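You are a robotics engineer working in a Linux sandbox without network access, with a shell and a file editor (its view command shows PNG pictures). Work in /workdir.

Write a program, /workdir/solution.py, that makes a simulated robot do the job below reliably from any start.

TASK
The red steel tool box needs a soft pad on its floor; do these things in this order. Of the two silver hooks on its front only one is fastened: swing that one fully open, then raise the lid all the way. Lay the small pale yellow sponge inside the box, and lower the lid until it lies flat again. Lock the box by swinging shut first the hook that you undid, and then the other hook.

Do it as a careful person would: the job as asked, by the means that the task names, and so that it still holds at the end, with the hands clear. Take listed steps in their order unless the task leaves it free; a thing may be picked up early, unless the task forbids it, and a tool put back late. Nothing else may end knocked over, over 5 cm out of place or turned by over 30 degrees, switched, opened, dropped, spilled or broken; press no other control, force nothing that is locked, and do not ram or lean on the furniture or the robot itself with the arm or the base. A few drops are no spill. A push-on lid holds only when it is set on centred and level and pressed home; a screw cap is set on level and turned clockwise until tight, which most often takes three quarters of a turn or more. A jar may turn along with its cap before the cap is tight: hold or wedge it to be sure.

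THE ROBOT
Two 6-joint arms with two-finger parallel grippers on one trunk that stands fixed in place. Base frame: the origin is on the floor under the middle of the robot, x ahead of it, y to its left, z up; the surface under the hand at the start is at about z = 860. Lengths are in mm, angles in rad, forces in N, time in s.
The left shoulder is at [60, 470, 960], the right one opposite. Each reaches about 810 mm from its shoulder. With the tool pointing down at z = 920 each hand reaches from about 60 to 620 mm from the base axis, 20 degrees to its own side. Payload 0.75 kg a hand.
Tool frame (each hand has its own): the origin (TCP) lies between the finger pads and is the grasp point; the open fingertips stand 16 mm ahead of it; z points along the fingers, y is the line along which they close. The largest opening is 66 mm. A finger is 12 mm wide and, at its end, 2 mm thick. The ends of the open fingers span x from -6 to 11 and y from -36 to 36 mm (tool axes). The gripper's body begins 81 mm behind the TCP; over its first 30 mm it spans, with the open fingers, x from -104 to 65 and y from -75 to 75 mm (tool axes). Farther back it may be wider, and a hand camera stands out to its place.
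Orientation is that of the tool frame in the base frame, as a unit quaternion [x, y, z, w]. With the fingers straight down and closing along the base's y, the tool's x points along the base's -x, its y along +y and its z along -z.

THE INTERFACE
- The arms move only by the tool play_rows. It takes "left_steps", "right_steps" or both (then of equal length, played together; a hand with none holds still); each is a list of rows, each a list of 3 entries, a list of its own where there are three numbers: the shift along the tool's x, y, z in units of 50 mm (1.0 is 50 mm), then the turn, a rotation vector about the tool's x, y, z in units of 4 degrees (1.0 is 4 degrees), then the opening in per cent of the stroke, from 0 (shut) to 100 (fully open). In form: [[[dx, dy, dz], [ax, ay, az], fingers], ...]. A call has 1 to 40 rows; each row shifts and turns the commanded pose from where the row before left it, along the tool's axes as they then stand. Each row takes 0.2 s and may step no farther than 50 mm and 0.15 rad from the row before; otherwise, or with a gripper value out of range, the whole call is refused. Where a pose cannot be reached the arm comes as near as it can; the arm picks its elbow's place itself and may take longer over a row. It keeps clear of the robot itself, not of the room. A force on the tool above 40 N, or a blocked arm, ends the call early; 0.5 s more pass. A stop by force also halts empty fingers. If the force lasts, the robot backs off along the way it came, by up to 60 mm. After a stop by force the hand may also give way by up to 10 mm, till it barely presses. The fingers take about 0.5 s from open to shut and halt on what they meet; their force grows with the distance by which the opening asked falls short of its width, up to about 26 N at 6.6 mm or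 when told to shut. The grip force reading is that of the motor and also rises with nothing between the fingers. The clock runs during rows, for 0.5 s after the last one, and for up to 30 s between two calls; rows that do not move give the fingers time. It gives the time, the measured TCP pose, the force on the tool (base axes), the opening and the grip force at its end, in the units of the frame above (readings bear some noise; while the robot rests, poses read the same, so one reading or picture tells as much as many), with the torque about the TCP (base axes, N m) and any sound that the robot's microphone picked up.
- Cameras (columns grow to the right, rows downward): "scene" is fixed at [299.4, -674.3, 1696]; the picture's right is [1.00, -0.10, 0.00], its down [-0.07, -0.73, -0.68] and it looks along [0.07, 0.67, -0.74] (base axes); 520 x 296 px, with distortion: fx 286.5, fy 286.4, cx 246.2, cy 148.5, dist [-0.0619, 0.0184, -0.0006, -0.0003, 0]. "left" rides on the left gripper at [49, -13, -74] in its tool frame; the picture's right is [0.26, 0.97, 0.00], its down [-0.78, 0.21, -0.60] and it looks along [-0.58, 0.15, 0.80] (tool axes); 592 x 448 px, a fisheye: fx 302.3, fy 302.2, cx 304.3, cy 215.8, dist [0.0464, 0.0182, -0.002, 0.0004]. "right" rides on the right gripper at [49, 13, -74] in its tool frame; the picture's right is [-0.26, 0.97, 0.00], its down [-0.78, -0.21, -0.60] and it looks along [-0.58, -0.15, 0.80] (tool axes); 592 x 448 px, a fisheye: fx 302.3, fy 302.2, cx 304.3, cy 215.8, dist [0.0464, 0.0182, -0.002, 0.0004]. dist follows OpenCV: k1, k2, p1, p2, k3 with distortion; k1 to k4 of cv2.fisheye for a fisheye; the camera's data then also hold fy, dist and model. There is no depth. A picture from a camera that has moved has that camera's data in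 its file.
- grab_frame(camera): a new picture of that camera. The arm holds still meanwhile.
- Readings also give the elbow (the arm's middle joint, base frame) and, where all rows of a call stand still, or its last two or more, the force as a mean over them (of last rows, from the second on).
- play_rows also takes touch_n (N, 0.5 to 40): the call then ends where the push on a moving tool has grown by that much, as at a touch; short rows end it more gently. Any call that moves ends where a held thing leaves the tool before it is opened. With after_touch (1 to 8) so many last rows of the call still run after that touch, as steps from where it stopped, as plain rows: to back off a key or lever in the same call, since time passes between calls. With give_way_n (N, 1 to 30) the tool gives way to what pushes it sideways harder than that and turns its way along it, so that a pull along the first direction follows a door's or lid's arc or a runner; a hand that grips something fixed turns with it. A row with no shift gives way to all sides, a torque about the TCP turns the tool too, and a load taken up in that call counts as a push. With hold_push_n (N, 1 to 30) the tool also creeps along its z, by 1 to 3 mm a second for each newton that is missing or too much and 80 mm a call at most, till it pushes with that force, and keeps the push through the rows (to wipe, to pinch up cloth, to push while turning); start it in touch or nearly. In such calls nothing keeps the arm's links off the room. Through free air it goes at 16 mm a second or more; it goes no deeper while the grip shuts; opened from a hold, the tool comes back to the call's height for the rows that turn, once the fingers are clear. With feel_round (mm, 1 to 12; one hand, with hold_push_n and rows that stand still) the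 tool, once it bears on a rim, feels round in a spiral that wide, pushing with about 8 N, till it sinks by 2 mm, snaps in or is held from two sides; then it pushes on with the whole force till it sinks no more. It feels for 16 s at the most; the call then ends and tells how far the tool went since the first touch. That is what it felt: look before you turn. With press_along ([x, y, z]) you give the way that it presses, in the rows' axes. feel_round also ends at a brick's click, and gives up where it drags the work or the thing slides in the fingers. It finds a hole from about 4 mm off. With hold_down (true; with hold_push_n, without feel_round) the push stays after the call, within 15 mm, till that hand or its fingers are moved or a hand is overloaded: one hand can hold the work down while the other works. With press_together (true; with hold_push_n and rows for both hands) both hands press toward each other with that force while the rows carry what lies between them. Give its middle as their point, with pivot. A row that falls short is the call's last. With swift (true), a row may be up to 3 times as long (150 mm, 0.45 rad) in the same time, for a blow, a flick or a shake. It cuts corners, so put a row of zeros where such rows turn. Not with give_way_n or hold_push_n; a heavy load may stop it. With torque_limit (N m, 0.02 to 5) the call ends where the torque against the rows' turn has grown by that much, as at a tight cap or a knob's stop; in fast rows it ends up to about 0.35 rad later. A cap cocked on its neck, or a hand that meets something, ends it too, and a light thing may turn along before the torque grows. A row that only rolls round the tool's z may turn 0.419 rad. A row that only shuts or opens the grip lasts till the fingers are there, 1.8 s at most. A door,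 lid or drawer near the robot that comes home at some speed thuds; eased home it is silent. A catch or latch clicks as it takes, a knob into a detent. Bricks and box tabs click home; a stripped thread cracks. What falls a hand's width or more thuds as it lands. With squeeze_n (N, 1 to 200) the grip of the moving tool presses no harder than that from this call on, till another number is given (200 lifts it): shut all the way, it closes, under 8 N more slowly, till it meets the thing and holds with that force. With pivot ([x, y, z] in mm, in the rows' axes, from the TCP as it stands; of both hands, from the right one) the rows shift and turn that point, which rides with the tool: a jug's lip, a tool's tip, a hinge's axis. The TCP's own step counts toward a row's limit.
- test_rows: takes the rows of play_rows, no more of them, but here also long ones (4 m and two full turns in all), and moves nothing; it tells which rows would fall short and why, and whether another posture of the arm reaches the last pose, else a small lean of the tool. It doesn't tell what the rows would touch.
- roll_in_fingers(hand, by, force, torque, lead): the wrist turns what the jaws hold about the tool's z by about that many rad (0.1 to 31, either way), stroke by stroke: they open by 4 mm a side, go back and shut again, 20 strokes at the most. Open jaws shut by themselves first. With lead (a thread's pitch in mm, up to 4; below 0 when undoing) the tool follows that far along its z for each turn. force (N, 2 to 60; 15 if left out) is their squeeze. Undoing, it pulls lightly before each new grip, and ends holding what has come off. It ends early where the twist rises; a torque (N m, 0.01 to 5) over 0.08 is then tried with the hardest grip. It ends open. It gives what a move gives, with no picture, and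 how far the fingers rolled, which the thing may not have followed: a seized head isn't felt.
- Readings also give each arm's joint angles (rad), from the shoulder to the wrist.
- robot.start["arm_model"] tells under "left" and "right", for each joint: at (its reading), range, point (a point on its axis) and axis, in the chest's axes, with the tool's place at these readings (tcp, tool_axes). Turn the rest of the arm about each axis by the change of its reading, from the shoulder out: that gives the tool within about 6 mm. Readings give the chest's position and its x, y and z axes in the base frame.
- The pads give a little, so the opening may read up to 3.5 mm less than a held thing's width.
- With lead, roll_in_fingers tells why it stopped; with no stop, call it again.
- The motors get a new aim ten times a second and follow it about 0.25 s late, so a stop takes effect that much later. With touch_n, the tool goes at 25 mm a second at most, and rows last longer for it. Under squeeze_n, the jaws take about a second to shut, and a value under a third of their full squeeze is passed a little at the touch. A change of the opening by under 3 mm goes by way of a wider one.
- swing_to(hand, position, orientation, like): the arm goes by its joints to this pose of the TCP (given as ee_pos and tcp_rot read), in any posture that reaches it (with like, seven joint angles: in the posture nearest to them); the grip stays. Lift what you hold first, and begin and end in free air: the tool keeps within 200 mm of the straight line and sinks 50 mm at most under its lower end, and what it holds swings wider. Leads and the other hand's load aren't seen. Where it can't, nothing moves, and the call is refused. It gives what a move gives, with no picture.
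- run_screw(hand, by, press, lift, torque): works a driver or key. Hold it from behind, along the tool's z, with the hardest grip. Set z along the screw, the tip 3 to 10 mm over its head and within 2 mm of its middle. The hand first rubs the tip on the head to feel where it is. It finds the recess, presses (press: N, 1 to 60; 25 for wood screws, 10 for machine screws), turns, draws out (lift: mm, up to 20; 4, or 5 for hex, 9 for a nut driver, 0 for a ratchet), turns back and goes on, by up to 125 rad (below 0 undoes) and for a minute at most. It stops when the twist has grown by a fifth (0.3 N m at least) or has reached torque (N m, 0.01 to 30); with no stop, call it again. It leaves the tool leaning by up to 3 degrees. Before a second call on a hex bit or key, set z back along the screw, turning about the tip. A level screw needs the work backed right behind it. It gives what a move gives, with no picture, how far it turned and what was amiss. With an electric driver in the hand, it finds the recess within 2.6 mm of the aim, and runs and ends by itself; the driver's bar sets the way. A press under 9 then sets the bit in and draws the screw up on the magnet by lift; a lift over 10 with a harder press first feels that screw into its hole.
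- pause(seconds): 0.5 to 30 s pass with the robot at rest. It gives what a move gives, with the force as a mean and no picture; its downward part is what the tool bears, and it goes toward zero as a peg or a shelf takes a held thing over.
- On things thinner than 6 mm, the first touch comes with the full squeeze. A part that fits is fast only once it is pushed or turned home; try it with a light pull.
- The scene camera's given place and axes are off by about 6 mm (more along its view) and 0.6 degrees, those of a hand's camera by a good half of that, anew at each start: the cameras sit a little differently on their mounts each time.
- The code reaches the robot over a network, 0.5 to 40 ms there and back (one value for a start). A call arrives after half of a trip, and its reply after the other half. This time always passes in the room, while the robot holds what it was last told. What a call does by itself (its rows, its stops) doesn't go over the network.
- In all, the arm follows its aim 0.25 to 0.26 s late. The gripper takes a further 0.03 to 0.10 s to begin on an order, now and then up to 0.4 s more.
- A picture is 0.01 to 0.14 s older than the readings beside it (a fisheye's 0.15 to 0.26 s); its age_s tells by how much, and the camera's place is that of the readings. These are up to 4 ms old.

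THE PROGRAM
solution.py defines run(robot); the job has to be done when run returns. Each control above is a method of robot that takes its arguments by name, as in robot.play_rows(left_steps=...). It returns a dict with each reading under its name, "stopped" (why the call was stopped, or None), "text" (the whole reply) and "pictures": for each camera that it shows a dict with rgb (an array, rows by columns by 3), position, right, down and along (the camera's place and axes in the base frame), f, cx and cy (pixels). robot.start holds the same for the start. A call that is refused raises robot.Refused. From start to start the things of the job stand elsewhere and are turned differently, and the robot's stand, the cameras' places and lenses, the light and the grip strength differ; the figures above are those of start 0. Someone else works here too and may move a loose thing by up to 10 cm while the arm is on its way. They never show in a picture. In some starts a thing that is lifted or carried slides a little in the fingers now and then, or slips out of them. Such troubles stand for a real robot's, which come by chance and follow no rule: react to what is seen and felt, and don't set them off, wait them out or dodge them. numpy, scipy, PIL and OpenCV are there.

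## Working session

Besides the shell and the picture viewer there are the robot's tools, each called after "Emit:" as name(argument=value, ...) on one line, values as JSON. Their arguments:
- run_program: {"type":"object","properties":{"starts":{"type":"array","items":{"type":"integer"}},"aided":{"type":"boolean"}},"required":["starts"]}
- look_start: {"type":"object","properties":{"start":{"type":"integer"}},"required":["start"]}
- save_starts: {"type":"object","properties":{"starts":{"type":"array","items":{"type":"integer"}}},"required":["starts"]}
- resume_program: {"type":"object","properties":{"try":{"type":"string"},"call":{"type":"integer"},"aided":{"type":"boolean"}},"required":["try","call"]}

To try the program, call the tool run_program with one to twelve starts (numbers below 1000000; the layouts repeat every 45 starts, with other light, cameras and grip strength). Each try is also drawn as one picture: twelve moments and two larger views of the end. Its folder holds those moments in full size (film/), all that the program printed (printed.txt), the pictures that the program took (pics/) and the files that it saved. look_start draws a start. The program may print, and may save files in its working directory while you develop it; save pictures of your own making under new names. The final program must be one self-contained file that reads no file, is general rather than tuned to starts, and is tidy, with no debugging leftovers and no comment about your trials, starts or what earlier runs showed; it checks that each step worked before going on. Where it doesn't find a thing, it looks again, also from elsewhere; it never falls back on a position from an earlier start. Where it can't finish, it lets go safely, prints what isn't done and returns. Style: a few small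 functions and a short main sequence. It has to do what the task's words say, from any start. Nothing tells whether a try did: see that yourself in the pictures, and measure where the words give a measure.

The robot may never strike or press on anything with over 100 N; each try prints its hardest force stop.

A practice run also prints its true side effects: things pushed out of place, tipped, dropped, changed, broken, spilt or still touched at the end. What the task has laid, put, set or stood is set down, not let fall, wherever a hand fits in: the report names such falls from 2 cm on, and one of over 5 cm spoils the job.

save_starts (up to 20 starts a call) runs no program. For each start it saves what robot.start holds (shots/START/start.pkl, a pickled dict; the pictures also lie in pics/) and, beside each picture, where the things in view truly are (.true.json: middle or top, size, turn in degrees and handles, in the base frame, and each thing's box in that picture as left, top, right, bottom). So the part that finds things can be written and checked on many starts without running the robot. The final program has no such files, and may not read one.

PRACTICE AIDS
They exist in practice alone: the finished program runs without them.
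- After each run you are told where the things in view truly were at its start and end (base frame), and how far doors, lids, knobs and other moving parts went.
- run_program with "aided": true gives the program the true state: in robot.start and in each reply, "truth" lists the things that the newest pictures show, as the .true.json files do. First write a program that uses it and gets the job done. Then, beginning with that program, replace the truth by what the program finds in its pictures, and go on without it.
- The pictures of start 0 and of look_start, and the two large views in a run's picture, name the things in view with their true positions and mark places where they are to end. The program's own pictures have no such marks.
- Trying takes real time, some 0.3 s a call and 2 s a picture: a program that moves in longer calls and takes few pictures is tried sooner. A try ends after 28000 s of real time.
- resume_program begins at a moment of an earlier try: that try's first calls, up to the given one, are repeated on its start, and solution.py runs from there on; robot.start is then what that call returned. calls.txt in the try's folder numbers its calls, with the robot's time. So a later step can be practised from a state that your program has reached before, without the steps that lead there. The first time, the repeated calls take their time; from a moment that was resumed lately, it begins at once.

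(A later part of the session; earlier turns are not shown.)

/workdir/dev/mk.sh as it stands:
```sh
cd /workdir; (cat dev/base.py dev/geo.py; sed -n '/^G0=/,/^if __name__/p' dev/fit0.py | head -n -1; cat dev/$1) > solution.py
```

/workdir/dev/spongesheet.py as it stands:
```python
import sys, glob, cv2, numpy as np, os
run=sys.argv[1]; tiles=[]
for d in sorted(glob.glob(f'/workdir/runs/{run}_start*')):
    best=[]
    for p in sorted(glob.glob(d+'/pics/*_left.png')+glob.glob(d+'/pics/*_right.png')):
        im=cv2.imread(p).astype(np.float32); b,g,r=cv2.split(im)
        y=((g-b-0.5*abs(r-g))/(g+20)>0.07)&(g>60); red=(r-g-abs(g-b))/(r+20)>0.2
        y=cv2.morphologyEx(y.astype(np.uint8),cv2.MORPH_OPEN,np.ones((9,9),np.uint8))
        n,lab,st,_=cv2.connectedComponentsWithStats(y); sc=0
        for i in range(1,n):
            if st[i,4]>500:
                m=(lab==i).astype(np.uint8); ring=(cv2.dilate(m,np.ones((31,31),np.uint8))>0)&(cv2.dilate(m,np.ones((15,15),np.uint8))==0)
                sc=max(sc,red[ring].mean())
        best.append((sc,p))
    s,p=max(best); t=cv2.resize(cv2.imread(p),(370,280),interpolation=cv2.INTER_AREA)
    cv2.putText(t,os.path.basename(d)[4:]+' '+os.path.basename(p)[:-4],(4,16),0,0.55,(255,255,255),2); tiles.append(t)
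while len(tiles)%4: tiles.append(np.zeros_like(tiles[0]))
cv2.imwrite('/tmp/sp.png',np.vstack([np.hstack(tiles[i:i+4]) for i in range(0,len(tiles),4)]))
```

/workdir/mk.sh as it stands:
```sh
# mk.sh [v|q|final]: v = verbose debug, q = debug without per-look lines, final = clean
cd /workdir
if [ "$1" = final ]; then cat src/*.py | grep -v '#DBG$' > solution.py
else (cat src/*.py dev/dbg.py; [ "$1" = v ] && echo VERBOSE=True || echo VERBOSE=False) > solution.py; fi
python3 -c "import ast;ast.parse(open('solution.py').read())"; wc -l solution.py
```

```bash
cd /workdir && bash mk.sh final && awk 'length>120{print FILENAME": "FNR": "length}' solution.py; grep -n -E 'DBG|dbg|print\(' solution.py; python3 -m pyflakes solution.py 2>&1 | head; grep -n '#' solution.py | grep -v -- '-----' | cut -c1-170; cp solution.py bak/final_034.py
```

```text
1169 solution.py
1115:                print("The sponge slipped into the box and lies out of the fingers' reach there.")
1153:                print(f"Setback, trying to {name}: {trouble}")
1169:    print("Not done: " + "; ".join(name for name, _ in not_done) if not_done else "Done.")
python3.13: No module named pyflakes
135:# Box frame: origin under the middle of the box, x from its left hook to its right one, y to its back.
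186:FINGERTIP_SKIN = np.array(  # of the shut fingers, from the middle of their end, with a margin
189:HAND_BALLS = np.array(  # x, y, z, radius: the finger roots, the rail, the two cameras and the wrist
655:# A plan offers many paths of the tool in the box's frame, each from a pose clear of the work and back to one.
659:MISPLACEMENTS = np.array([(8, 8, 2), (8, -8, -2)])  # x, y, yaw by which a slid box may miss its station
716:              @ shift(-2, 0, -8.5 if start else -10.5))  # a pull draws the pin outward, so it is gripped deeper
997:        if self.station < 2:  # the box is not past the sponge yet
1101:            arm.learn(shift(0, 0, TABLE - self.sponge[2, 3]) @ arm.pose)  # its size tells how high the hand is
```

Emit:
run_program(starts=[124,125,126,127,128,129,130,131,132,133,134,135])

```text
start 124: the program ran to its end; ended at 559 s after 227 calls; force stops 0; side effects: none; picture: runs/034_start124/film.png
truly, at the start (base frame, mm): left tool box latch middle [645.0, -138.0, 974.0], turned to 0.0 degrees (shut 0.0, open 60.0); tool box lid middle [554.0, -9.0, 1017.0], turned to -0.0 degrees (shut 0.0, open 105.0); waxing sponge middle [450.0, -270.0, 874.0]; tool box middle [552.0, -9.0, 922.0], turned 82.0 degrees; right tool box latch middle [681.0, 122.0, 955.0], turned to 60.0 degrees (shut 0.0, open 60.0); drill direction switch middle [609.0, -529.0, 1024.0], slid to 5.0 (shut -5.0, open 5.0); drill chuck middle [628.0, -431.0, 1058.0], turned to 0.0 degrees (shut 0.0, open 360.0); drill trigger middle [617.0, -507.0, 1015.0], slid to -0.0 (shut 0.0, open 8.0); cordless drill middle [614.0, -529.0, 998.0], turned 82.0 degrees; drill battery middle [614.0, -524.0, 884.0], turned 82.0 degrees; drill battery release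 latch middle [622.0, -468.0, 886.0], turned to -0.0 degrees (shut 0.0, open 14.0); wooden vee block middle [615.0, 430.0, 876.0], turned -86.0 degrees; steel bench block middle [630.0, 570.0, 870.0], turned -97.0 degrees
truly, at the end (base frame, mm): left tool box latch middle [642.0, -119.0, 974.0], turned to 0.1 degrees (shut 0.0, open 60.0); tool box lid middle [547.0, 6.0, 1017.0], turned to -0.0 degrees (shut 0.0, open 105.0); tool box middle [545.0, 7.0, 922.0], turned 84.0 degrees; right tool box latch middle [666.0, 120.0, 974.0], turned to 0.0 degrees (shut 0.0, open 60.0)
truly, parts that move: left tool box latch turns from 0 (shut) to 60 (open) degrees: 0 at the start, 0 to 60 on the way, 0.1 at the end; tool box lid turns from 0 (shut) to 105 (open) degrees: -0 at the start, -0 to 105 on the way, -0 at the end; right tool box latch turns from 0 (shut) to 60 (open) degrees: 60 at the start, -0 to 60 on the way, 0 at the end; drill direction switch slides from -5 (shut) to 5 (open) mm: 5 at the start, 5 to 5 on the way, 5 at the end; drill chuck turns from 0 (shut) to 360 (open) degrees: 0 at the start, 0 to 0 on the way, 0 at the end; drill trigger slides from 0 (shut) to 8 (open) mm: -0 at the start, -0 to -0 on the way, -0 at the end; drill battery release latch turns from 0 (shut) to 14 (open) degrees: -0 at the start, -0 to -0 on the way, -0 at the end; broom head bristles turns from 0 (shut) to 28 (open) degrees: 0.1 at the start, 0.1 to 0.1 on the way, 0.1 at the end
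Done.

start 125: the program ran to its end; ended at 574 s after 190 calls; force stops 1, the hardest at 40 N; side effects: none; picture: runs/034_start125/film.png
truly, at the start (base frame, mm): left tool box latch middle [366.0, 189.0, 974.0], turned to 0.0 degrees (shut 0.0, open 60.0); tool box lid middle [476.0, 76.0, 1017.0], turned to -0.0 degrees (shut 0.0, open 105.0); waxing sponge middle [350.0, -270.0, 874.0]; tool box middle [478.0, 76.0, 922.0], turned -89.0 degrees; right tool box latch middle [372.0, -74.0, 955.0], turned to 60.0 degrees (shut 0.0, open 60.0); drill chuck middle [528.0, -431.0, 1058.0], turned to 0.0 degrees (shut 0.0, open 360.0); drill direction switch middle [509.0, -529.0, 1024.0], slid to 5.0 (shut -5.0, open 5.0); drill trigger middle [517.0, -507.0, 1015.0], slid to -0.0 (shut 0.0, open 8.0); cordless drill middle [514.0, -529.0, 998.0], turned 82.0 degrees; drill battery release latch middle [522.0, -468.0, 886.0], turned to -0.0 degrees (shut 0.0, open 14.0); drill battery middle [514.0, -524.0, 884.0], turned 82.0 degrees; wooden vee block middle [515.0, 430.0, 876.0], turned -86.0 degrees; steel bench block middle [530.0, 570.0, 870.0], turned -97.0 degrees; centre punch middle [595.0, -385.0, 865.0], turned -102.0 degrees; ball-peen hammer middle [532.0, -798.0, 873.0], turned 86.0 degrees
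truly, at the end (base frame, mm): left tool box latch middle [360.0, 183.0, 974.0], turned to 0.1 degrees (shut 0.0, open 60.0); tool box lid middle [469.0, 70.0, 1017.0], turned to -0.0 degrees (shut 0.0, open 105.0); tool box middle [471.0, 70.0, 922.0], turned -89.0 degrees; right tool box latch middle [364.0, -57.0, 974.0], turned to 0.0 degrees (shut 0.0, open 60.0)
truly, parts that move: left tool box latch turns from 0 (shut) to 60 (open) degrees: 0 at the start, 0 to 60 on the way, 0.1 at the end; tool box lid turns from 0 (shut) to 105 (open) degrees: -0 at the start, -0 to 105 on the way, -0 at the end; right tool box latch turns from 0 (shut) to 60 (open) degrees: 60 at the start, -0 to 60 on the way, 0 at the end; drill chuck turns from 0 (shut) to 360 (open) degrees: 0 at the start, 0 to 0 on the way, 0 at the end; drill direction switch slides from -5 (shut) to 5 (open) mm: 5 at the start, 5 to 5 on the way, 5 at the end; drill trigger slides from 0 (shut) to 8 (open) mm: -0 at the start, -0 to -0 on the way, -0 at the end; drill battery release latch turns from 0 (shut) to 14 (open) degrees: -0 at the start, -0 to -0 on the way, -0 at the end
Setback, trying to lower the lid: the way was blocked
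Done.

start 126: the program ran to its end; ended at 566 s after 239 calls; force stops 0; side effects: none; picture: runs/034_start126/film.png
truly, at the start (base frame, mm): left tool box latch middle [579.0, -90.0, 974.0], turned to 0.0 degrees (shut 0.0, open 60.0); tool box lid middle [486.0, 37.0, 1017.0], turned to -0.0 degrees (shut 0.0, open 105.0); waxing sponge middle [350.0, -220.0, 874.0]; tool box middle [484.0, 37.0, 922.0], turned 83.0 degrees; right tool box latch middle [610.0, 171.0, 955.0], turned to 60.0 degrees (shut 0.0, open 60.0); drill direction switch middle [509.0, -479.0, 1024.0], slid to 5.0 (shut -5.0, open 5.0); cordless drill middle [514.0, -479.0, 998.0], turned 82.0 degrees; drill trigger middle [517.0, -457.0, 1015.0], slid to -0.0 (shut 0.0, open 8.0); drill chuck middle [528.0, -381.0, 1058.0], turned to 0.0 degrees (shut 0.0, open 360.0); drill battery middle [514.0, -474.0, 884.0], turned 82.0 degrees; drill battery release latch middle [522.0, -418.0, 886.0], turned to -0.0 degrees (shut 0.0, open 14.0); wooden vee block middle [515.0, 480.0, 876.0], turned -86.0 degrees; steel bench block middle [530.0, 620.0, 870.0], turned -97.0 degrees; ball-peen hammer middle [532.0, -748.0, 873.0], turned 86.0 degrees; centre punch middle [595.0, -335.0, 865.0], turned -102.0 degrees
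truly, at the end (base frame, mm): left tool box latch middle [585.0, -85.0, 974.0], turned to 0.1 degrees (shut 0.0, open 60.0); tool box lid middle [491.0, 41.0, 1017.0], turned to -0.0 degrees (shut 0.0, open 105.0); tool box middle [489.0, 41.0, 922.0], turned 84.0 degrees; right tool box latch middle [611.0, 153.0, 974.0], turned to 0.1 degrees (shut 0.0, open 60.0); drill chuck middle [528.0, -381.0, 1058.0], turned to 0.0 degrees (shut 0.0, open 360.0); drill direction switch middle [509.0, -479.0, 1024.0], slid to 5.0 (shut -5.0, open 5.0); drill trigger middle [517.0, -457.0, 1015.0], slid to -0.0 (shut 0.0, open 8.0); cordless drill middle [514.0, -479.0, 998.0], turned 82.0 degrees
truly, parts that move: left tool box latch turns from 0 (shut) to 60 (open) degrees: 0 at the start, 0 to 60 on the way, 0.1 at the end; tool box lid turns from 0 (shut) to 105 (open) degrees: -0 at the start, -0 to 105 on the way, -0 at the end; right tool box latch turns from 0 (shut) to 60 (open) degrees: 60 at the start, -0 to 60 on the way, 0.1 at the end; drill direction switch slides from -5 (shut) to 5 (open) mm: 5 at the start, 5 to 5 on the way, 5 at the end; drill trigger slides from 0 (shut) to 8 (open) mm: -0 at the start, -0 to -0 on the way, -0 at the end; drill chuck turns from 0 (shut) to 360 (open) degrees: 0 at the start, 0 to 0 on the way, 0 at the end; drill battery release latch turns from 0 (shut) to 14 (open) degrees: -0 at the start, -0 to -0 on the way, -0 at the end; broom head bristles turns from 0 (shut) to 28 (open) degrees: 0.1 at the start, 0.1 to 0.1 on the way, 0.1 at the end
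Done.

start 127: the program ran to its end; ended at 440 s after 155 calls; force stops 0; side effects: none; picture: runs/034_start127/film.png
truly, at the start (base frame, mm): left tool box latch middle [384.0, 250.0, 974.0], turned to 0.0 degrees (shut 0.0, open 60.0); tool box lid middle [466.0, 116.0, 1017.0], turned to -0.0 degrees (shut 0.0, open 105.0); waxing sponge middle [350.0, -170.0, 874.0]; tool box middle [468.0, 116.0, 922.0], turned -102.0 degrees; right tool box latch middle [331.0, -7.0, 955.0], turned to 60.0 degrees (shut 0.0, open 60.0); drill direction switch middle [509.0, -429.0, 1024.0], slid to 5.0 (shut -5.0, open 5.0); cordless drill middle [514.0, -429.0, 998.0], turned 82.0 degrees; drill trigger middle [517.0, -407.0, 1015.0], slid to -0.0 (shut 0.0, open 8.0); drill chuck middle [528.0, -331.0, 1058.0], turned to 0.0 degrees (shut 0.0, open 360.0); drill battery middle [514.0, -424.0, 884.0], turned 82.0 degrees; drill battery release latch middle [522.0, -368.0, 886.0], turned to -0.0 degrees (shut 0.0, open 14.0); ball-peen hammer middle [532.0, -698.0, 873.0], turned 86.0 degrees
truly, at the end (base frame, mm): left tool box latch middle [382.0, 246.0, 974.0], turned to 0.1 degrees (shut 0.0, open 60.0); tool box lid middle [463.0, 112.0, 1017.0], turned to -0.0 degrees (shut 0.0, open 105.0); tool box middle [466.0, 111.0, 922.0], turned -102.0 degrees; right tool box latch middle [333.0, 11.0, 974.0], turned to 0.0 degrees (shut 0.0, open 60.0); drill direction switch middle [509.0, -429.0, 1024.0], slid to 5.0 (shut -5.0, open 5.0); cordless drill middle [514.0, -429.0, 998.0], turned 82.0 degrees
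truly, parts that move: left tool box latch turns from 0 (shut) to 60 (open) degrees: 0 at the start, 0 to 60 on the way, 0.1 at the end; tool box lid turns from 0 (shut) to 105 (open) degrees: -0 at the start, -0 to 105 on the way, -0 at the end; right tool box latch turns from 0 (shut) to 60 (open) degrees: 60 at the start, -0 to 60 on the way, 0 at the end; drill direction switch slides from -5 (shut) to 5 (open) mm: 5 at the start, 5 to 5 on the way, 5 at the end; drill trigger slides from 0 (shut) to 8 (open) mm: -0 at the start, -0 to -0 on the way, -0 at the end; drill chuck turns from 0 (shut) to 360 (open) degrees: 0 at the start, 0 to 0 on the way, 0 at the end; drill battery release latch turns from 0 (shut) to 14 (open) degrees: -0 at the start, -0 to -0 on the way, -0 at the end
Done.

start 128: the program ran to its end; ended at 456 s after 163 calls; force stops 0; side effects: none; picture: runs/034_start128/film.png
truly, at the start (base frame, mm): left tool box latch middle [374.0, 224.0, 974.0], turned to 0.0 degrees (shut 0.0, open 60.0); tool box lid middle [480.0, 107.0, 1017.0], turned to -0.0 degrees (shut 0.0, open 105.0); waxing sponge middle [350.0, -170.0, 874.0]; tool box middle [482.0, 107.0, 922.0], turned -91.0 degrees; right tool box latch middle [370.0, -39.0, 955.0], turned to 60.0 degrees (shut 0.0, open 60.0); drill direction switch middle [509.0, -429.0, 1024.0], slid to 5.0 (shut -5.0, open 5.0); cordless drill middle [514.0, -429.0, 998.0], turned 82.0 degrees; drill trigger middle [517.0, -407.0, 1015.0], slid to -0.0 (shut 0.0, open 8.0); drill battery middle [514.0, -424.0, 884.0], turned 82.0 degrees; drill battery release latch middle [522.0, -368.0, 886.0], turned to -0.0 degrees (shut 0.0, open 14.0); ball-peen hammer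 middle [532.0, -698.0, 873.0], turned 86.0 degrees
truly, at the end (base frame, mm): left tool box latch middle [370.0, 217.0, 974.0], turned to 0.1 degrees (shut 0.0, open 60.0); tool box lid middle [476.0, 102.0, 1017.0], turned to -0.0 degrees (shut 0.0, open 105.0); tool box middle [479.0, 102.0, 922.0], turned -90.0 degrees; right tool box latch middle [368.0, -23.0, 974.0], turned to 0.0 degrees (shut 0.0, open 60.0); drill direction switch middle [509.0, -429.0, 1024.0], slid to 5.0 (shut -5.0, open 5.0); cordless drill middle [514.0, -429.0, 998.0], turned 82.0 degrees
truly, parts that move: left tool box latch turns from 0 (shut) to 60 (open) degrees: 0 at the start, 0 to 60 on the way, 0.1 at the end; tool box lid turns from 0 (shut) to 105 (open) degrees: -0 at the start, -0 to 105 on the way, -0 at the end; right tool box latch turns from 0 (shut) to 60 (open) degrees: 60 at the start, -0 to 60 on the way, 0 at the end; drill direction switch slides from -5 (shut) to 5 (open) mm: 5 at the start, 5 to 5 on the way, 5 at the end; drill trigger slides from 0 (shut) to 8 (open) mm: -0 at the start, -0 to -0 on the way, -0 at the end; drill battery release latch turns from 0 (shut) to 14 (open) degrees: -0 at the start, -0 to -0 on the way, -0 at the end; drill chuck turns from 0 (shut) to 360 (open) degrees: 0 at the start, 0 to 0 on the way, 0 at the end
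Done.

start 129: the program ran to its end; ended at 688 s after 306 calls; force stops 0; side effects: none; picture: runs/034_start129/film.png
truly, at the start (base frame, mm): left tool box latch middle [379.0, 232.0, 974.0], turned to 0.0 degrees (shut 0.0, open 60.0); tool box lid middle [486.0, 116.0, 1017.0], turned to -0.0 degrees (shut 0.0, open 105.0); waxing sponge middle [350.0, -70.0, 874.0]; tool box middle [488.0, 116.0, 922.0], turned -90.0 degrees; right tool box latch middle [377.0, -31.0, 955.0], turned to 60.0 degrees (shut 0.0, open 60.0); cordless drill middle [514.0, -329.0, 998.0], turned 82.0 degrees; drill chuck middle [528.0, -231.0, 1058.0], turned to 0.0 degrees (shut 0.0, open 360.0); ball-peen hammer middle [532.0, -598.0, 873.0], turned 86.0 degrees; drill battery middle [514.0, -324.0, 884.0], turned 82.0 degrees; soapstone stick middle [620.0, -540.0, 862.0], turned -75.0 degrees
truly, at the end (base frame, mm): left tool box latch middle [385.0, 235.0, 974.0], turned to 1.2 degrees (shut 0.0, open 60.0); tool box lid middle [492.0, 120.0, 1017.0], turned to -0.0 degrees (shut 0.0, open 105.0); tool box middle [494.0, 120.0, 922.0], turned -90.0 degrees; right tool box latch middle [385.0, -6.0, 974.0], turned to 1.5 degrees (shut 0.0, open 60.0)
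truly, parts that move: left tool box latch turns from 0 (shut) to 60 (open) degrees: 0 at the start, 0 to 60 on the way, 1.2 at the end; tool box lid turns from 0 (shut) to 105 (open) degrees: -0 at the start, -0 to 105 on the way, -0 at the end; right tool box latch turns from 0 (shut) to 60 (open) degrees: 60 at the start, 1.5 to 60 on the way, 1.5 at the end; drill chuck turns from 0 (shut) to 360 (open) degrees: 0 at the start, 0 to 0 on the way, 0 at the end; drill direction switch slides from -5 (shut) to 5 (open) mm: 5 at the start, 5 to 5 on the way, 5 at the end; drill trigger slides from 0 (shut) to 8 (open) mm: -0 at the start, -0 to -0 on the way, -0 at the end; drill battery release latch turns from 0 (shut) to 14 (open) degrees: -0 at the start, -0 to -0 on the way, -0 at the end
Setback, trying to shut the hook that was undone: the hook did not swing all the way
Done.

start 130: the program ran to its end; ended at 553 s after 246 calls; force stops 0; side effects: none; picture: runs/034_start130/film.png
truly, at the start (base frame, mm): left tool box latch middle [571.0, 14.0, 974.0], turned to 0.0 degrees (shut 0.0, open 60.0); tool box lid middle [462.0, 128.0, 1017.0], turned to -0.0 degrees (shut 0.0, open 105.0); waxing sponge middle [350.0, -120.0, 874.0]; tool box middle [460.0, 128.0, 922.0], turned 91.0 degrees; right tool box latch middle [568.0, 277.0, 955.0], turned to 60.0 degrees (shut 0.0, open 60.0); drill direction switch middle [509.0, -379.0, 1024.0], slid to 5.0 (shut -5.0, open 5.0); cordless drill middle [514.0, -379.0, 998.0], turned 82.0 degrees; drill trigger middle [517.0, -357.0, 1015.0], slid to -0.0 (shut 0.0, open 8.0); drill chuck middle [528.0, -281.0, 1058.0], turned to 0.0 degrees (shut 0.0, open 360.0); drill battery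 middle [514.0, -374.0, 884.0], turned 82.0 degrees; ball-peen hammer middle [532.0, -648.0, 873.0], turned 86.0 degrees; drill battery release latch middle [522.0, -318.0, 886.0], turned to -0.0 degrees (shut 0.0, open 14.0)
truly, at the end (base frame, mm): left tool box latch middle [573.0, 18.0, 974.0], turned to 0.1 degrees (shut 0.0, open 60.0); tool box lid middle [465.0, 131.0, 1017.0], turned to -0.0 degrees (shut 0.0, open 105.0); tool box middle [462.0, 131.0, 922.0], turned 91.0 degrees; right tool box latch middle [570.0, 258.0, 974.0], turned to 0.0 degrees (shut 0.0, open 60.0); drill direction switch middle [509.0, -379.0, 1024.0], slid to 5.0 (shut -5.0, open 5.0); drill chuck middle [528.0, -281.0, 1058.0], turned to 0.0 degrees (shut 0.0, open 360.0); cordless drill middle [514.0, -379.0, 998.0], turned 82.0 degrees; drill trigger middle [517.0, -357.0, 1015.0], slid to -0.0 (shut 0.0, open 8.0)
truly, parts that move: left tool box latch turns from 0 (shut) to 60 (open) degrees: 0 at the start, 0 to 60 on the way, 0.1 at the end; tool box lid turns from 0 (shut) to 105 (open) degrees: -0 at the start, -0 to 105 on the way, -0 at the end; right tool box latch turns from 0 (shut) to 60 (open) degrees: 60 at the start, -0 to 60 on the way, 0 at the end; drill direction switch slides from -5 (shut) to 5 (open) mm: 5 at the start, 5 to 5 on the way, 5 at the end; drill trigger slides from 0 (shut) to 8 (open) mm: -0 at the start, -0 to -0 on the way, -0 at the end; drill chuck turns from 0 (shut) to 360 (open) degrees: 0 at the start, 0 to 0 on the way, 0 at the end; drill battery release latch turns from 0 (shut) to 14 (open) degrees: -0 at the start, -0 to -0 on the way, -0 at the end; broom head bristles turns from 0 (shut) to 28 (open) degrees: 0.1 at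 the start, 0.1 to 0.1 on the way, 0.1 at the end
Done.

start 131: the program ran to its end; ended at 558 s after 212 calls; force stops 0; side effects: none; picture: runs/034_start131/film.png
truly, at the start (base frame, mm): left tool box latch middle [631.0, -127.0, 974.0], turned to 0.0 degrees (shut 0.0, open 60.0); tool box lid middle [526.0, -10.0, 1017.0], turned to -0.0 degrees (shut 0.0, open 105.0); waxing sponge middle [400.0, -320.0, 874.0]; tool box middle [524.0, -10.0, 922.0], turned 89.0 degrees; right tool box latch middle [637.0, 136.0, 955.0], turned to 60.0 degrees (shut 0.0, open 60.0); drill chuck middle [578.0, -481.0, 1058.0], turned to 0.0 degrees (shut 0.0, open 360.0); drill direction switch middle [559.0, -579.0, 1024.0], slid to 5.0 (shut -5.0, open 5.0); drill trigger middle [567.0, -557.0, 1015.0], slid to -0.0 (shut 0.0, open 8.0); cordless drill middle [564.0, -579.0, 998.0], turned 82.0 degrees; drill battery release latch middle [572.0, -518.0, 886.0], turned to -0.0 degrees (shut 0.0, open 14.0); drill battery middle [564.0, -574.0, 884.0], turned 82.0 degrees; wooden vee block middle [565.0, 380.0, 876.0], turned -86.0 degrees; steel bench block middle [580.0, 520.0, 870.0], turned -97.0 degrees
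truly, at the end (base frame, mm): left tool box latch middle [621.0, -120.0, 974.0], turned to 0.1 degrees (shut 0.0, open 60.0); tool box lid middle [520.0, 0.0, 1017.0], turned to -0.0 degrees (shut 0.0, open 105.0); tool box middle [517.0, 0.0, 922.0], turned 87.0 degrees; right tool box latch middle [632.0, 120.0, 974.0], turned to 0.0 degrees (shut 0.0, open 60.0); drill chuck middle [578.0, -481.0, 1058.0], turned to 0.0 degrees (shut 0.0, open 360.0)
truly, parts that move: left tool box latch turns from 0 (shut) to 60 (open) degrees: 0 at the start, 0 to 60 on the way, 0.1 at the end; tool box lid turns from 0 (shut) to 105 (open) degrees: -0 at the start, -0 to 105 on the way, -0 at the end; right tool box latch turns from 0 (shut) to 60 (open) degrees: 60 at the start, -0 to 60 on the way, 0 at the end; drill chuck turns from 0 (shut) to 360 (open) degrees: 0 at the start, 0 to 0 on the way, 0 at the end; drill direction switch slides from -5 (shut) to 5 (open) mm: 5 at the start, 5 to 5 on the way, 5 at the end; drill trigger slides from 0 (shut) to 8 (open) mm: -0 at the start, -0 to -0 on the way, -0 at the end; drill battery release latch turns from 0 (shut) to 14 (open) degrees: -0 at the start, -0 to -0 on the way, -0 at the end; broom head bristles turns from 0 (shut) to 28 (open) degrees: 0.1 at the start, 0.1 to 0.1 on the way, 0.1 at the end
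Done.

start 132: the program ran to its end; ended at 527 s after 204 calls; force stops 0; side effects: none; picture: runs/034_start132/film.png
truly, at the start (base frame, mm): left tool box latch middle [360.0, 244.0, 974.0], turned to 0.0 degrees (shut 0.0, open 60.0); tool box lid middle [470.0, 131.0, 1017.0], turned to -0.0 degrees (shut 0.0, open 105.0); waxing sponge middle [350.0, -120.0, 874.0]; tool box middle [472.0, 131.0, 922.0], turned -89.0 degrees; right tool box latch middle [365.0, -19.0, 955.0], turned to 60.0 degrees (shut 0.0, open 60.0); drill direction switch middle [509.0, -379.0, 1024.0], slid to 5.0 (shut -5.0, open 5.0); cordless drill middle [514.0, -379.0, 998.0], turned 82.0 degrees; drill chuck middle [528.0, -281.0, 1058.0], turned to 0.0 degrees (shut 0.0, open 360.0); drill battery middle [514.0, -374.0, 884.0], turned 82.0 degrees; ball-peen hammer middle [532.0, -648.0, 873.0], turned 86.0 degrees; drill battery release latch middle [522.0, -318.0, 886.0], turned to -0.0 degrees (shut 0.0, open 14.0)
truly, at the end (base frame, mm): left tool box latch middle [364.0, 249.0, 974.0], turned to 0.1 degrees (shut 0.0, open 60.0); tool box lid middle [473.0, 135.0, 1017.0], turned to -0.0 degrees (shut 0.0, open 105.0); tool box middle [475.0, 135.0, 922.0], turned -89.0 degrees; right tool box latch middle [367.0, 9.0, 974.0], turned to 0.0 degrees (shut 0.0, open 60.0); drill direction switch middle [509.0, -379.0, 1024.0], slid to 5.0 (shut -5.0, open 5.0); drill chuck middle [528.0, -281.0, 1058.0], turned to 0.0 degrees (shut 0.0, open 360.0); drill trigger middle [517.0, -357.0, 1015.0], slid to -0.0 (shut 0.0, open 8.0); cordless drill middle [514.0, -379.0, 998.0], turned 82.0 degrees
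truly, parts that move: left tool box latch turns from 0 (shut) to 60 (open) degrees: 0 at the start, 0 to 60 on the way, 0.1 at the end; tool box lid turns from 0 (shut) to 105 (open) degrees: -0 at the start, -0 to 105 on the way, -0 at the end; right tool box latch turns from 0 (shut) to 60 (open) degrees: 60 at the start, -0 to 60 on the way, 0 at the end; drill direction switch slides from -5 (shut) to 5 (open) mm: 5 at the start, 5 to 5 on the way, 5 at the end; drill chuck turns from 0 (shut) to 360 (open) degrees: 0 at the start, 0 to 0 on the way, 0 at the end; drill battery release latch turns from 0 (shut) to 14 (open) degrees: -0 at the start, -0 to -0 on the way, -0 at the end; drill trigger slides from 0 (shut) to 8 (open) mm: -0 at the start, -0 to -0 on the way, -0 at the end
Done.

start 133: the program ran to its end; ended at 528 s after 210 calls; force stops 0; side effects: none; picture: runs/034_start133/film.png
truly, at the start (base frame, mm): left tool box latch middle [588.0, -130.0, 974.0], turned to 0.0 degrees (shut 0.0, open 60.0); tool box lid middle [448.0, -58.0, 1017.0], turned to -0.0 degrees (shut 0.0, open 105.0); waxing sponge middle [350.0, -370.0, 874.0]; tool box middle [446.0, -59.0, 922.0], turned 110.0 degrees; right tool box latch middle [500.0, 117.0, 955.0], turned to 60.0 degrees (shut 0.0, open 60.0); drill chuck middle [528.0, -531.0, 1058.0], turned to 0.0 degrees (shut 0.0, open 360.0); drill trigger middle [517.0, -607.0, 1015.0], slid to -0.0 (shut 0.0, open 8.0); drill direction switch middle [509.0, -629.0, 1024.0], slid to 5.0 (shut -5.0, open 5.0); cordless drill middle [514.0, -629.0, 998.0], turned 82.0 degrees; drill battery release latch middle [522.0, -568.0, 886.0], turned to -0.0 degrees (shut 0.0,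 open 14.0); steel bench block middle [530.0, 470.0, 870.0], turned -97.0 degrees; drill battery middle [514.0, -624.0, 884.0], turned 82.0 degrees; wooden vee block middle [515.0, 330.0, 876.0], turned -86.0 degrees; centre punch middle [595.0, -485.0, 865.0], turned -102.0 degrees
truly, at the end (base frame, mm): left tool box latch middle [581.0, -124.0, 974.0], turned to 0.1 degrees (shut 0.0, open 60.0); tool box lid middle [442.0, -51.0, 1017.0], turned to -0.0 degrees (shut 0.0, open 105.0); tool box middle [440.0, -51.0, 922.0], turned 109.0 degrees; right tool box latch middle [502.0, 102.0, 974.0], turned to 0.0 degrees (shut 0.0, open 60.0); drill chuck middle [528.0, -531.0, 1058.0], turned to 0.0 degrees (shut 0.0, open 360.0)
truly, parts that move: left tool box latch turns from 0 (shut) to 60 (open) degrees: 0 at the start, 0 to 60 on the way, 0.1 at the end; tool box lid turns from 0 (shut) to 105 (open) degrees: -0 at the start, -0 to 105 on the way, -0 at the end; right tool box latch turns from 0 (shut) to 60 (open) degrees: 60 at the start, -0 to 60 on the way, 0 at the end; drill chuck turns from 0 (shut) to 360 (open) degrees: 0 at the start, 0 to 0 on the way, 0 at the end; drill trigger slides from 0 (shut) to 8 (open) mm: -0 at the start, -0 to -0 on the way, -0 at the end; drill direction switch slides from -5 (shut) to 5 (open) mm: 5 at the start, 5 to 5 on the way, 5 at the end; drill battery release latch turns from 0 (shut) to 14 (open) degrees: -0 at the start, -0 to -0 on the way, -0 at the end; broom head bristles turns from 0 (shut) to 28 (open) degrees: 0.1 at the start, 0.1 to 0.1 on the way, 0.1 at the end
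Done.

start 134: the program ran to its end; ended at 442 s after 160 calls; force stops 0; side effects: none; picture: runs/034_start134/film.png
truly, at the start (base frame, mm): left tool box latch middle [383.0, 215.0, 974.0], turned to 0.0 degrees (shut 0.0, open 60.0); tool box lid middle [491.0, 100.0, 1017.0], turned to -0.0 degrees (shut 0.0, open 105.0); waxing sponge middle [350.0, -170.0, 874.0]; tool box middle [493.0, 100.0, 922.0], turned -90.0 degrees; right tool box latch middle [384.0, -48.0, 955.0], turned to 60.0 degrees (shut 0.0, open 60.0); drill direction switch middle [509.0, -429.0, 1024.0], slid to 5.0 (shut -5.0, open 5.0); cordless drill middle [514.0, -429.0, 998.0], turned 82.0 degrees; drill trigger middle [517.0, -407.0, 1015.0], slid to -0.0 (shut 0.0, open 8.0); drill chuck middle [528.0, -331.0, 1058.0], turned to 0.0 degrees (shut 0.0, open 360.0); drill battery middle [514.0, -424.0, 884.0], turned 82.0 degrees; drill battery release latch middle [522.0, -368.0, 886.0], turned to -0.0 degrees (shut 0.0, open 14.0); ball-peen hammer middle [532.0, -698.0, 873.0], turned 86.0 degrees
truly, at the end (base frame, mm): left tool box latch middle [380.0, 206.0, 974.0], turned to 0.1 degrees (shut 0.0, open 60.0); tool box lid middle [490.0, 94.0, 1017.0], turned to -0.0 degrees (shut 0.0, open 105.0); tool box middle [492.0, 94.0, 922.0], turned -88.0 degrees; right tool box latch middle [386.0, -34.0, 974.0], turned to 0.0 degrees (shut 0.0, open 60.0); drill direction switch middle [509.0, -429.0, 1024.0], slid to 5.0 (shut -5.0, open 5.0); cordless drill middle [514.0, -429.0, 998.0], turned 82.0 degrees; drill trigger middle [517.0, -407.0, 1015.0], slid to -0.0 (shut 0.0, open 8.0)
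truly, parts that move: left tool box latch turns from 0 (shut) to 60 (open) degrees: 0 at the start, 0 to 60 on the way, 0.1 at the end; tool box lid turns from 0 (shut) to 105 (open) degrees: -0 at the start, -0 to 105 on the way, -0 at the end; right tool box latch turns from 0 (shut) to 60 (open) degrees: 60 at the start, -0 to 60 on the way, 0 at the end; drill direction switch slides from -5 (shut) to 5 (open) mm: 5 at the start, 5 to 5 on the way, 5 at the end; drill trigger slides from 0 (shut) to 8 (open) mm: -0 at the start, -0 to -0 on the way, -0 at the end; drill chuck turns from 0 (shut) to 360 (open) degrees: 0 at the start, 0 to 0 on the way, 0 at the end; drill battery release latch turns from 0 (shut) to 14 (open) degrees: -0 at the start, -0 to -0 on the way, -0 at the end
Done.

start 135: the program ran to its end; ended at 460 s after 184 calls; force stops 0; side effects: none; picture: runs/034_start135/film.png
truly, at the start (base frame, mm): left tool box latch middle [383.0, 28.0, 974.0], turned to 0.0 degrees (shut 0.0, open 60.0); tool box lid middle [470.0, -103.0, 1017.0], turned to -0.0 degrees (shut 0.0, open 105.0); waxing sponge middle [350.0, -370.0, 874.0]; tool box middle [472.0, -103.0, 922.0], turned -100.0 degrees; right tool box latch middle [339.0, -231.0, 955.0], turned to 60.0 degrees (shut 0.0, open 60.0); steel bench block middle [530.0, 470.0, 870.0], turned -97.0 degrees; wooden vee block middle [515.0, 330.0, 876.0], turned -86.0 degrees
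truly, at the end (base frame, mm): left tool box latch middle [378.0, 32.0, 974.0], turned to 0.1 degrees (shut 0.0, open 60.0); tool box lid middle [464.0, -99.0, 1017.0], turned to -0.0 degrees (shut 0.0, open 105.0); tool box middle [467.0, -99.0, 922.0], turned -100.0 degrees; right tool box latch middle [338.0, -204.0, 974.0], turned to 0.0 degrees (shut 0.0, open 60.0); drill chuck middle [527.0, -531.0, 1058.0], turned to 0.0 degrees (shut 0.0, open 360.0)
truly, parts that move: left tool box latch turns from 0 (shut) to 60 (open) degrees: 0 at the start, 0 to 60 on the way, 0.1 at the end; tool box lid turns from 0 (shut) to 105 (open) degrees: -0 at the start, -0 to 105 on the way, -0 at the end; right tool box latch turns from 0 (shut) to 60 (open) degrees: 60 at the start, -0 to 60 on the way, 0 at the end; drill chuck turns from 0 (shut) to 360 (open) degrees: 0 at the start, 0 to 0 on the way, 0 at the end; drill trigger slides from 0 (shut) to 8 (open) mm: -0 at the start, -0 to -0 on the way, -0 at the end; drill direction switch slides from -5 (shut) to 5 (open) mm: 5 at the start, 5 to 5 on the way, 5 at the end; drill battery release latch turns from 0 (shut) to 14 (open) degrees: -0 at the start, -0 to -0 on the way, -0 at the end
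Done.
```

```bash
cd /workdir && cmp solution.py bak/final_034.py && echo same && wc -l solution.py && python3 dev/spongesheet.py 034; ls runs | tail -15
```

```text
same
1169 solution.py
033_start118
033_start39
033_start90
034_start124
034_start125
034_start126
034_start127
034_start128
034_start129
034_start130
034_start131
034_start132
034_start133
034_start134
034_start135
```

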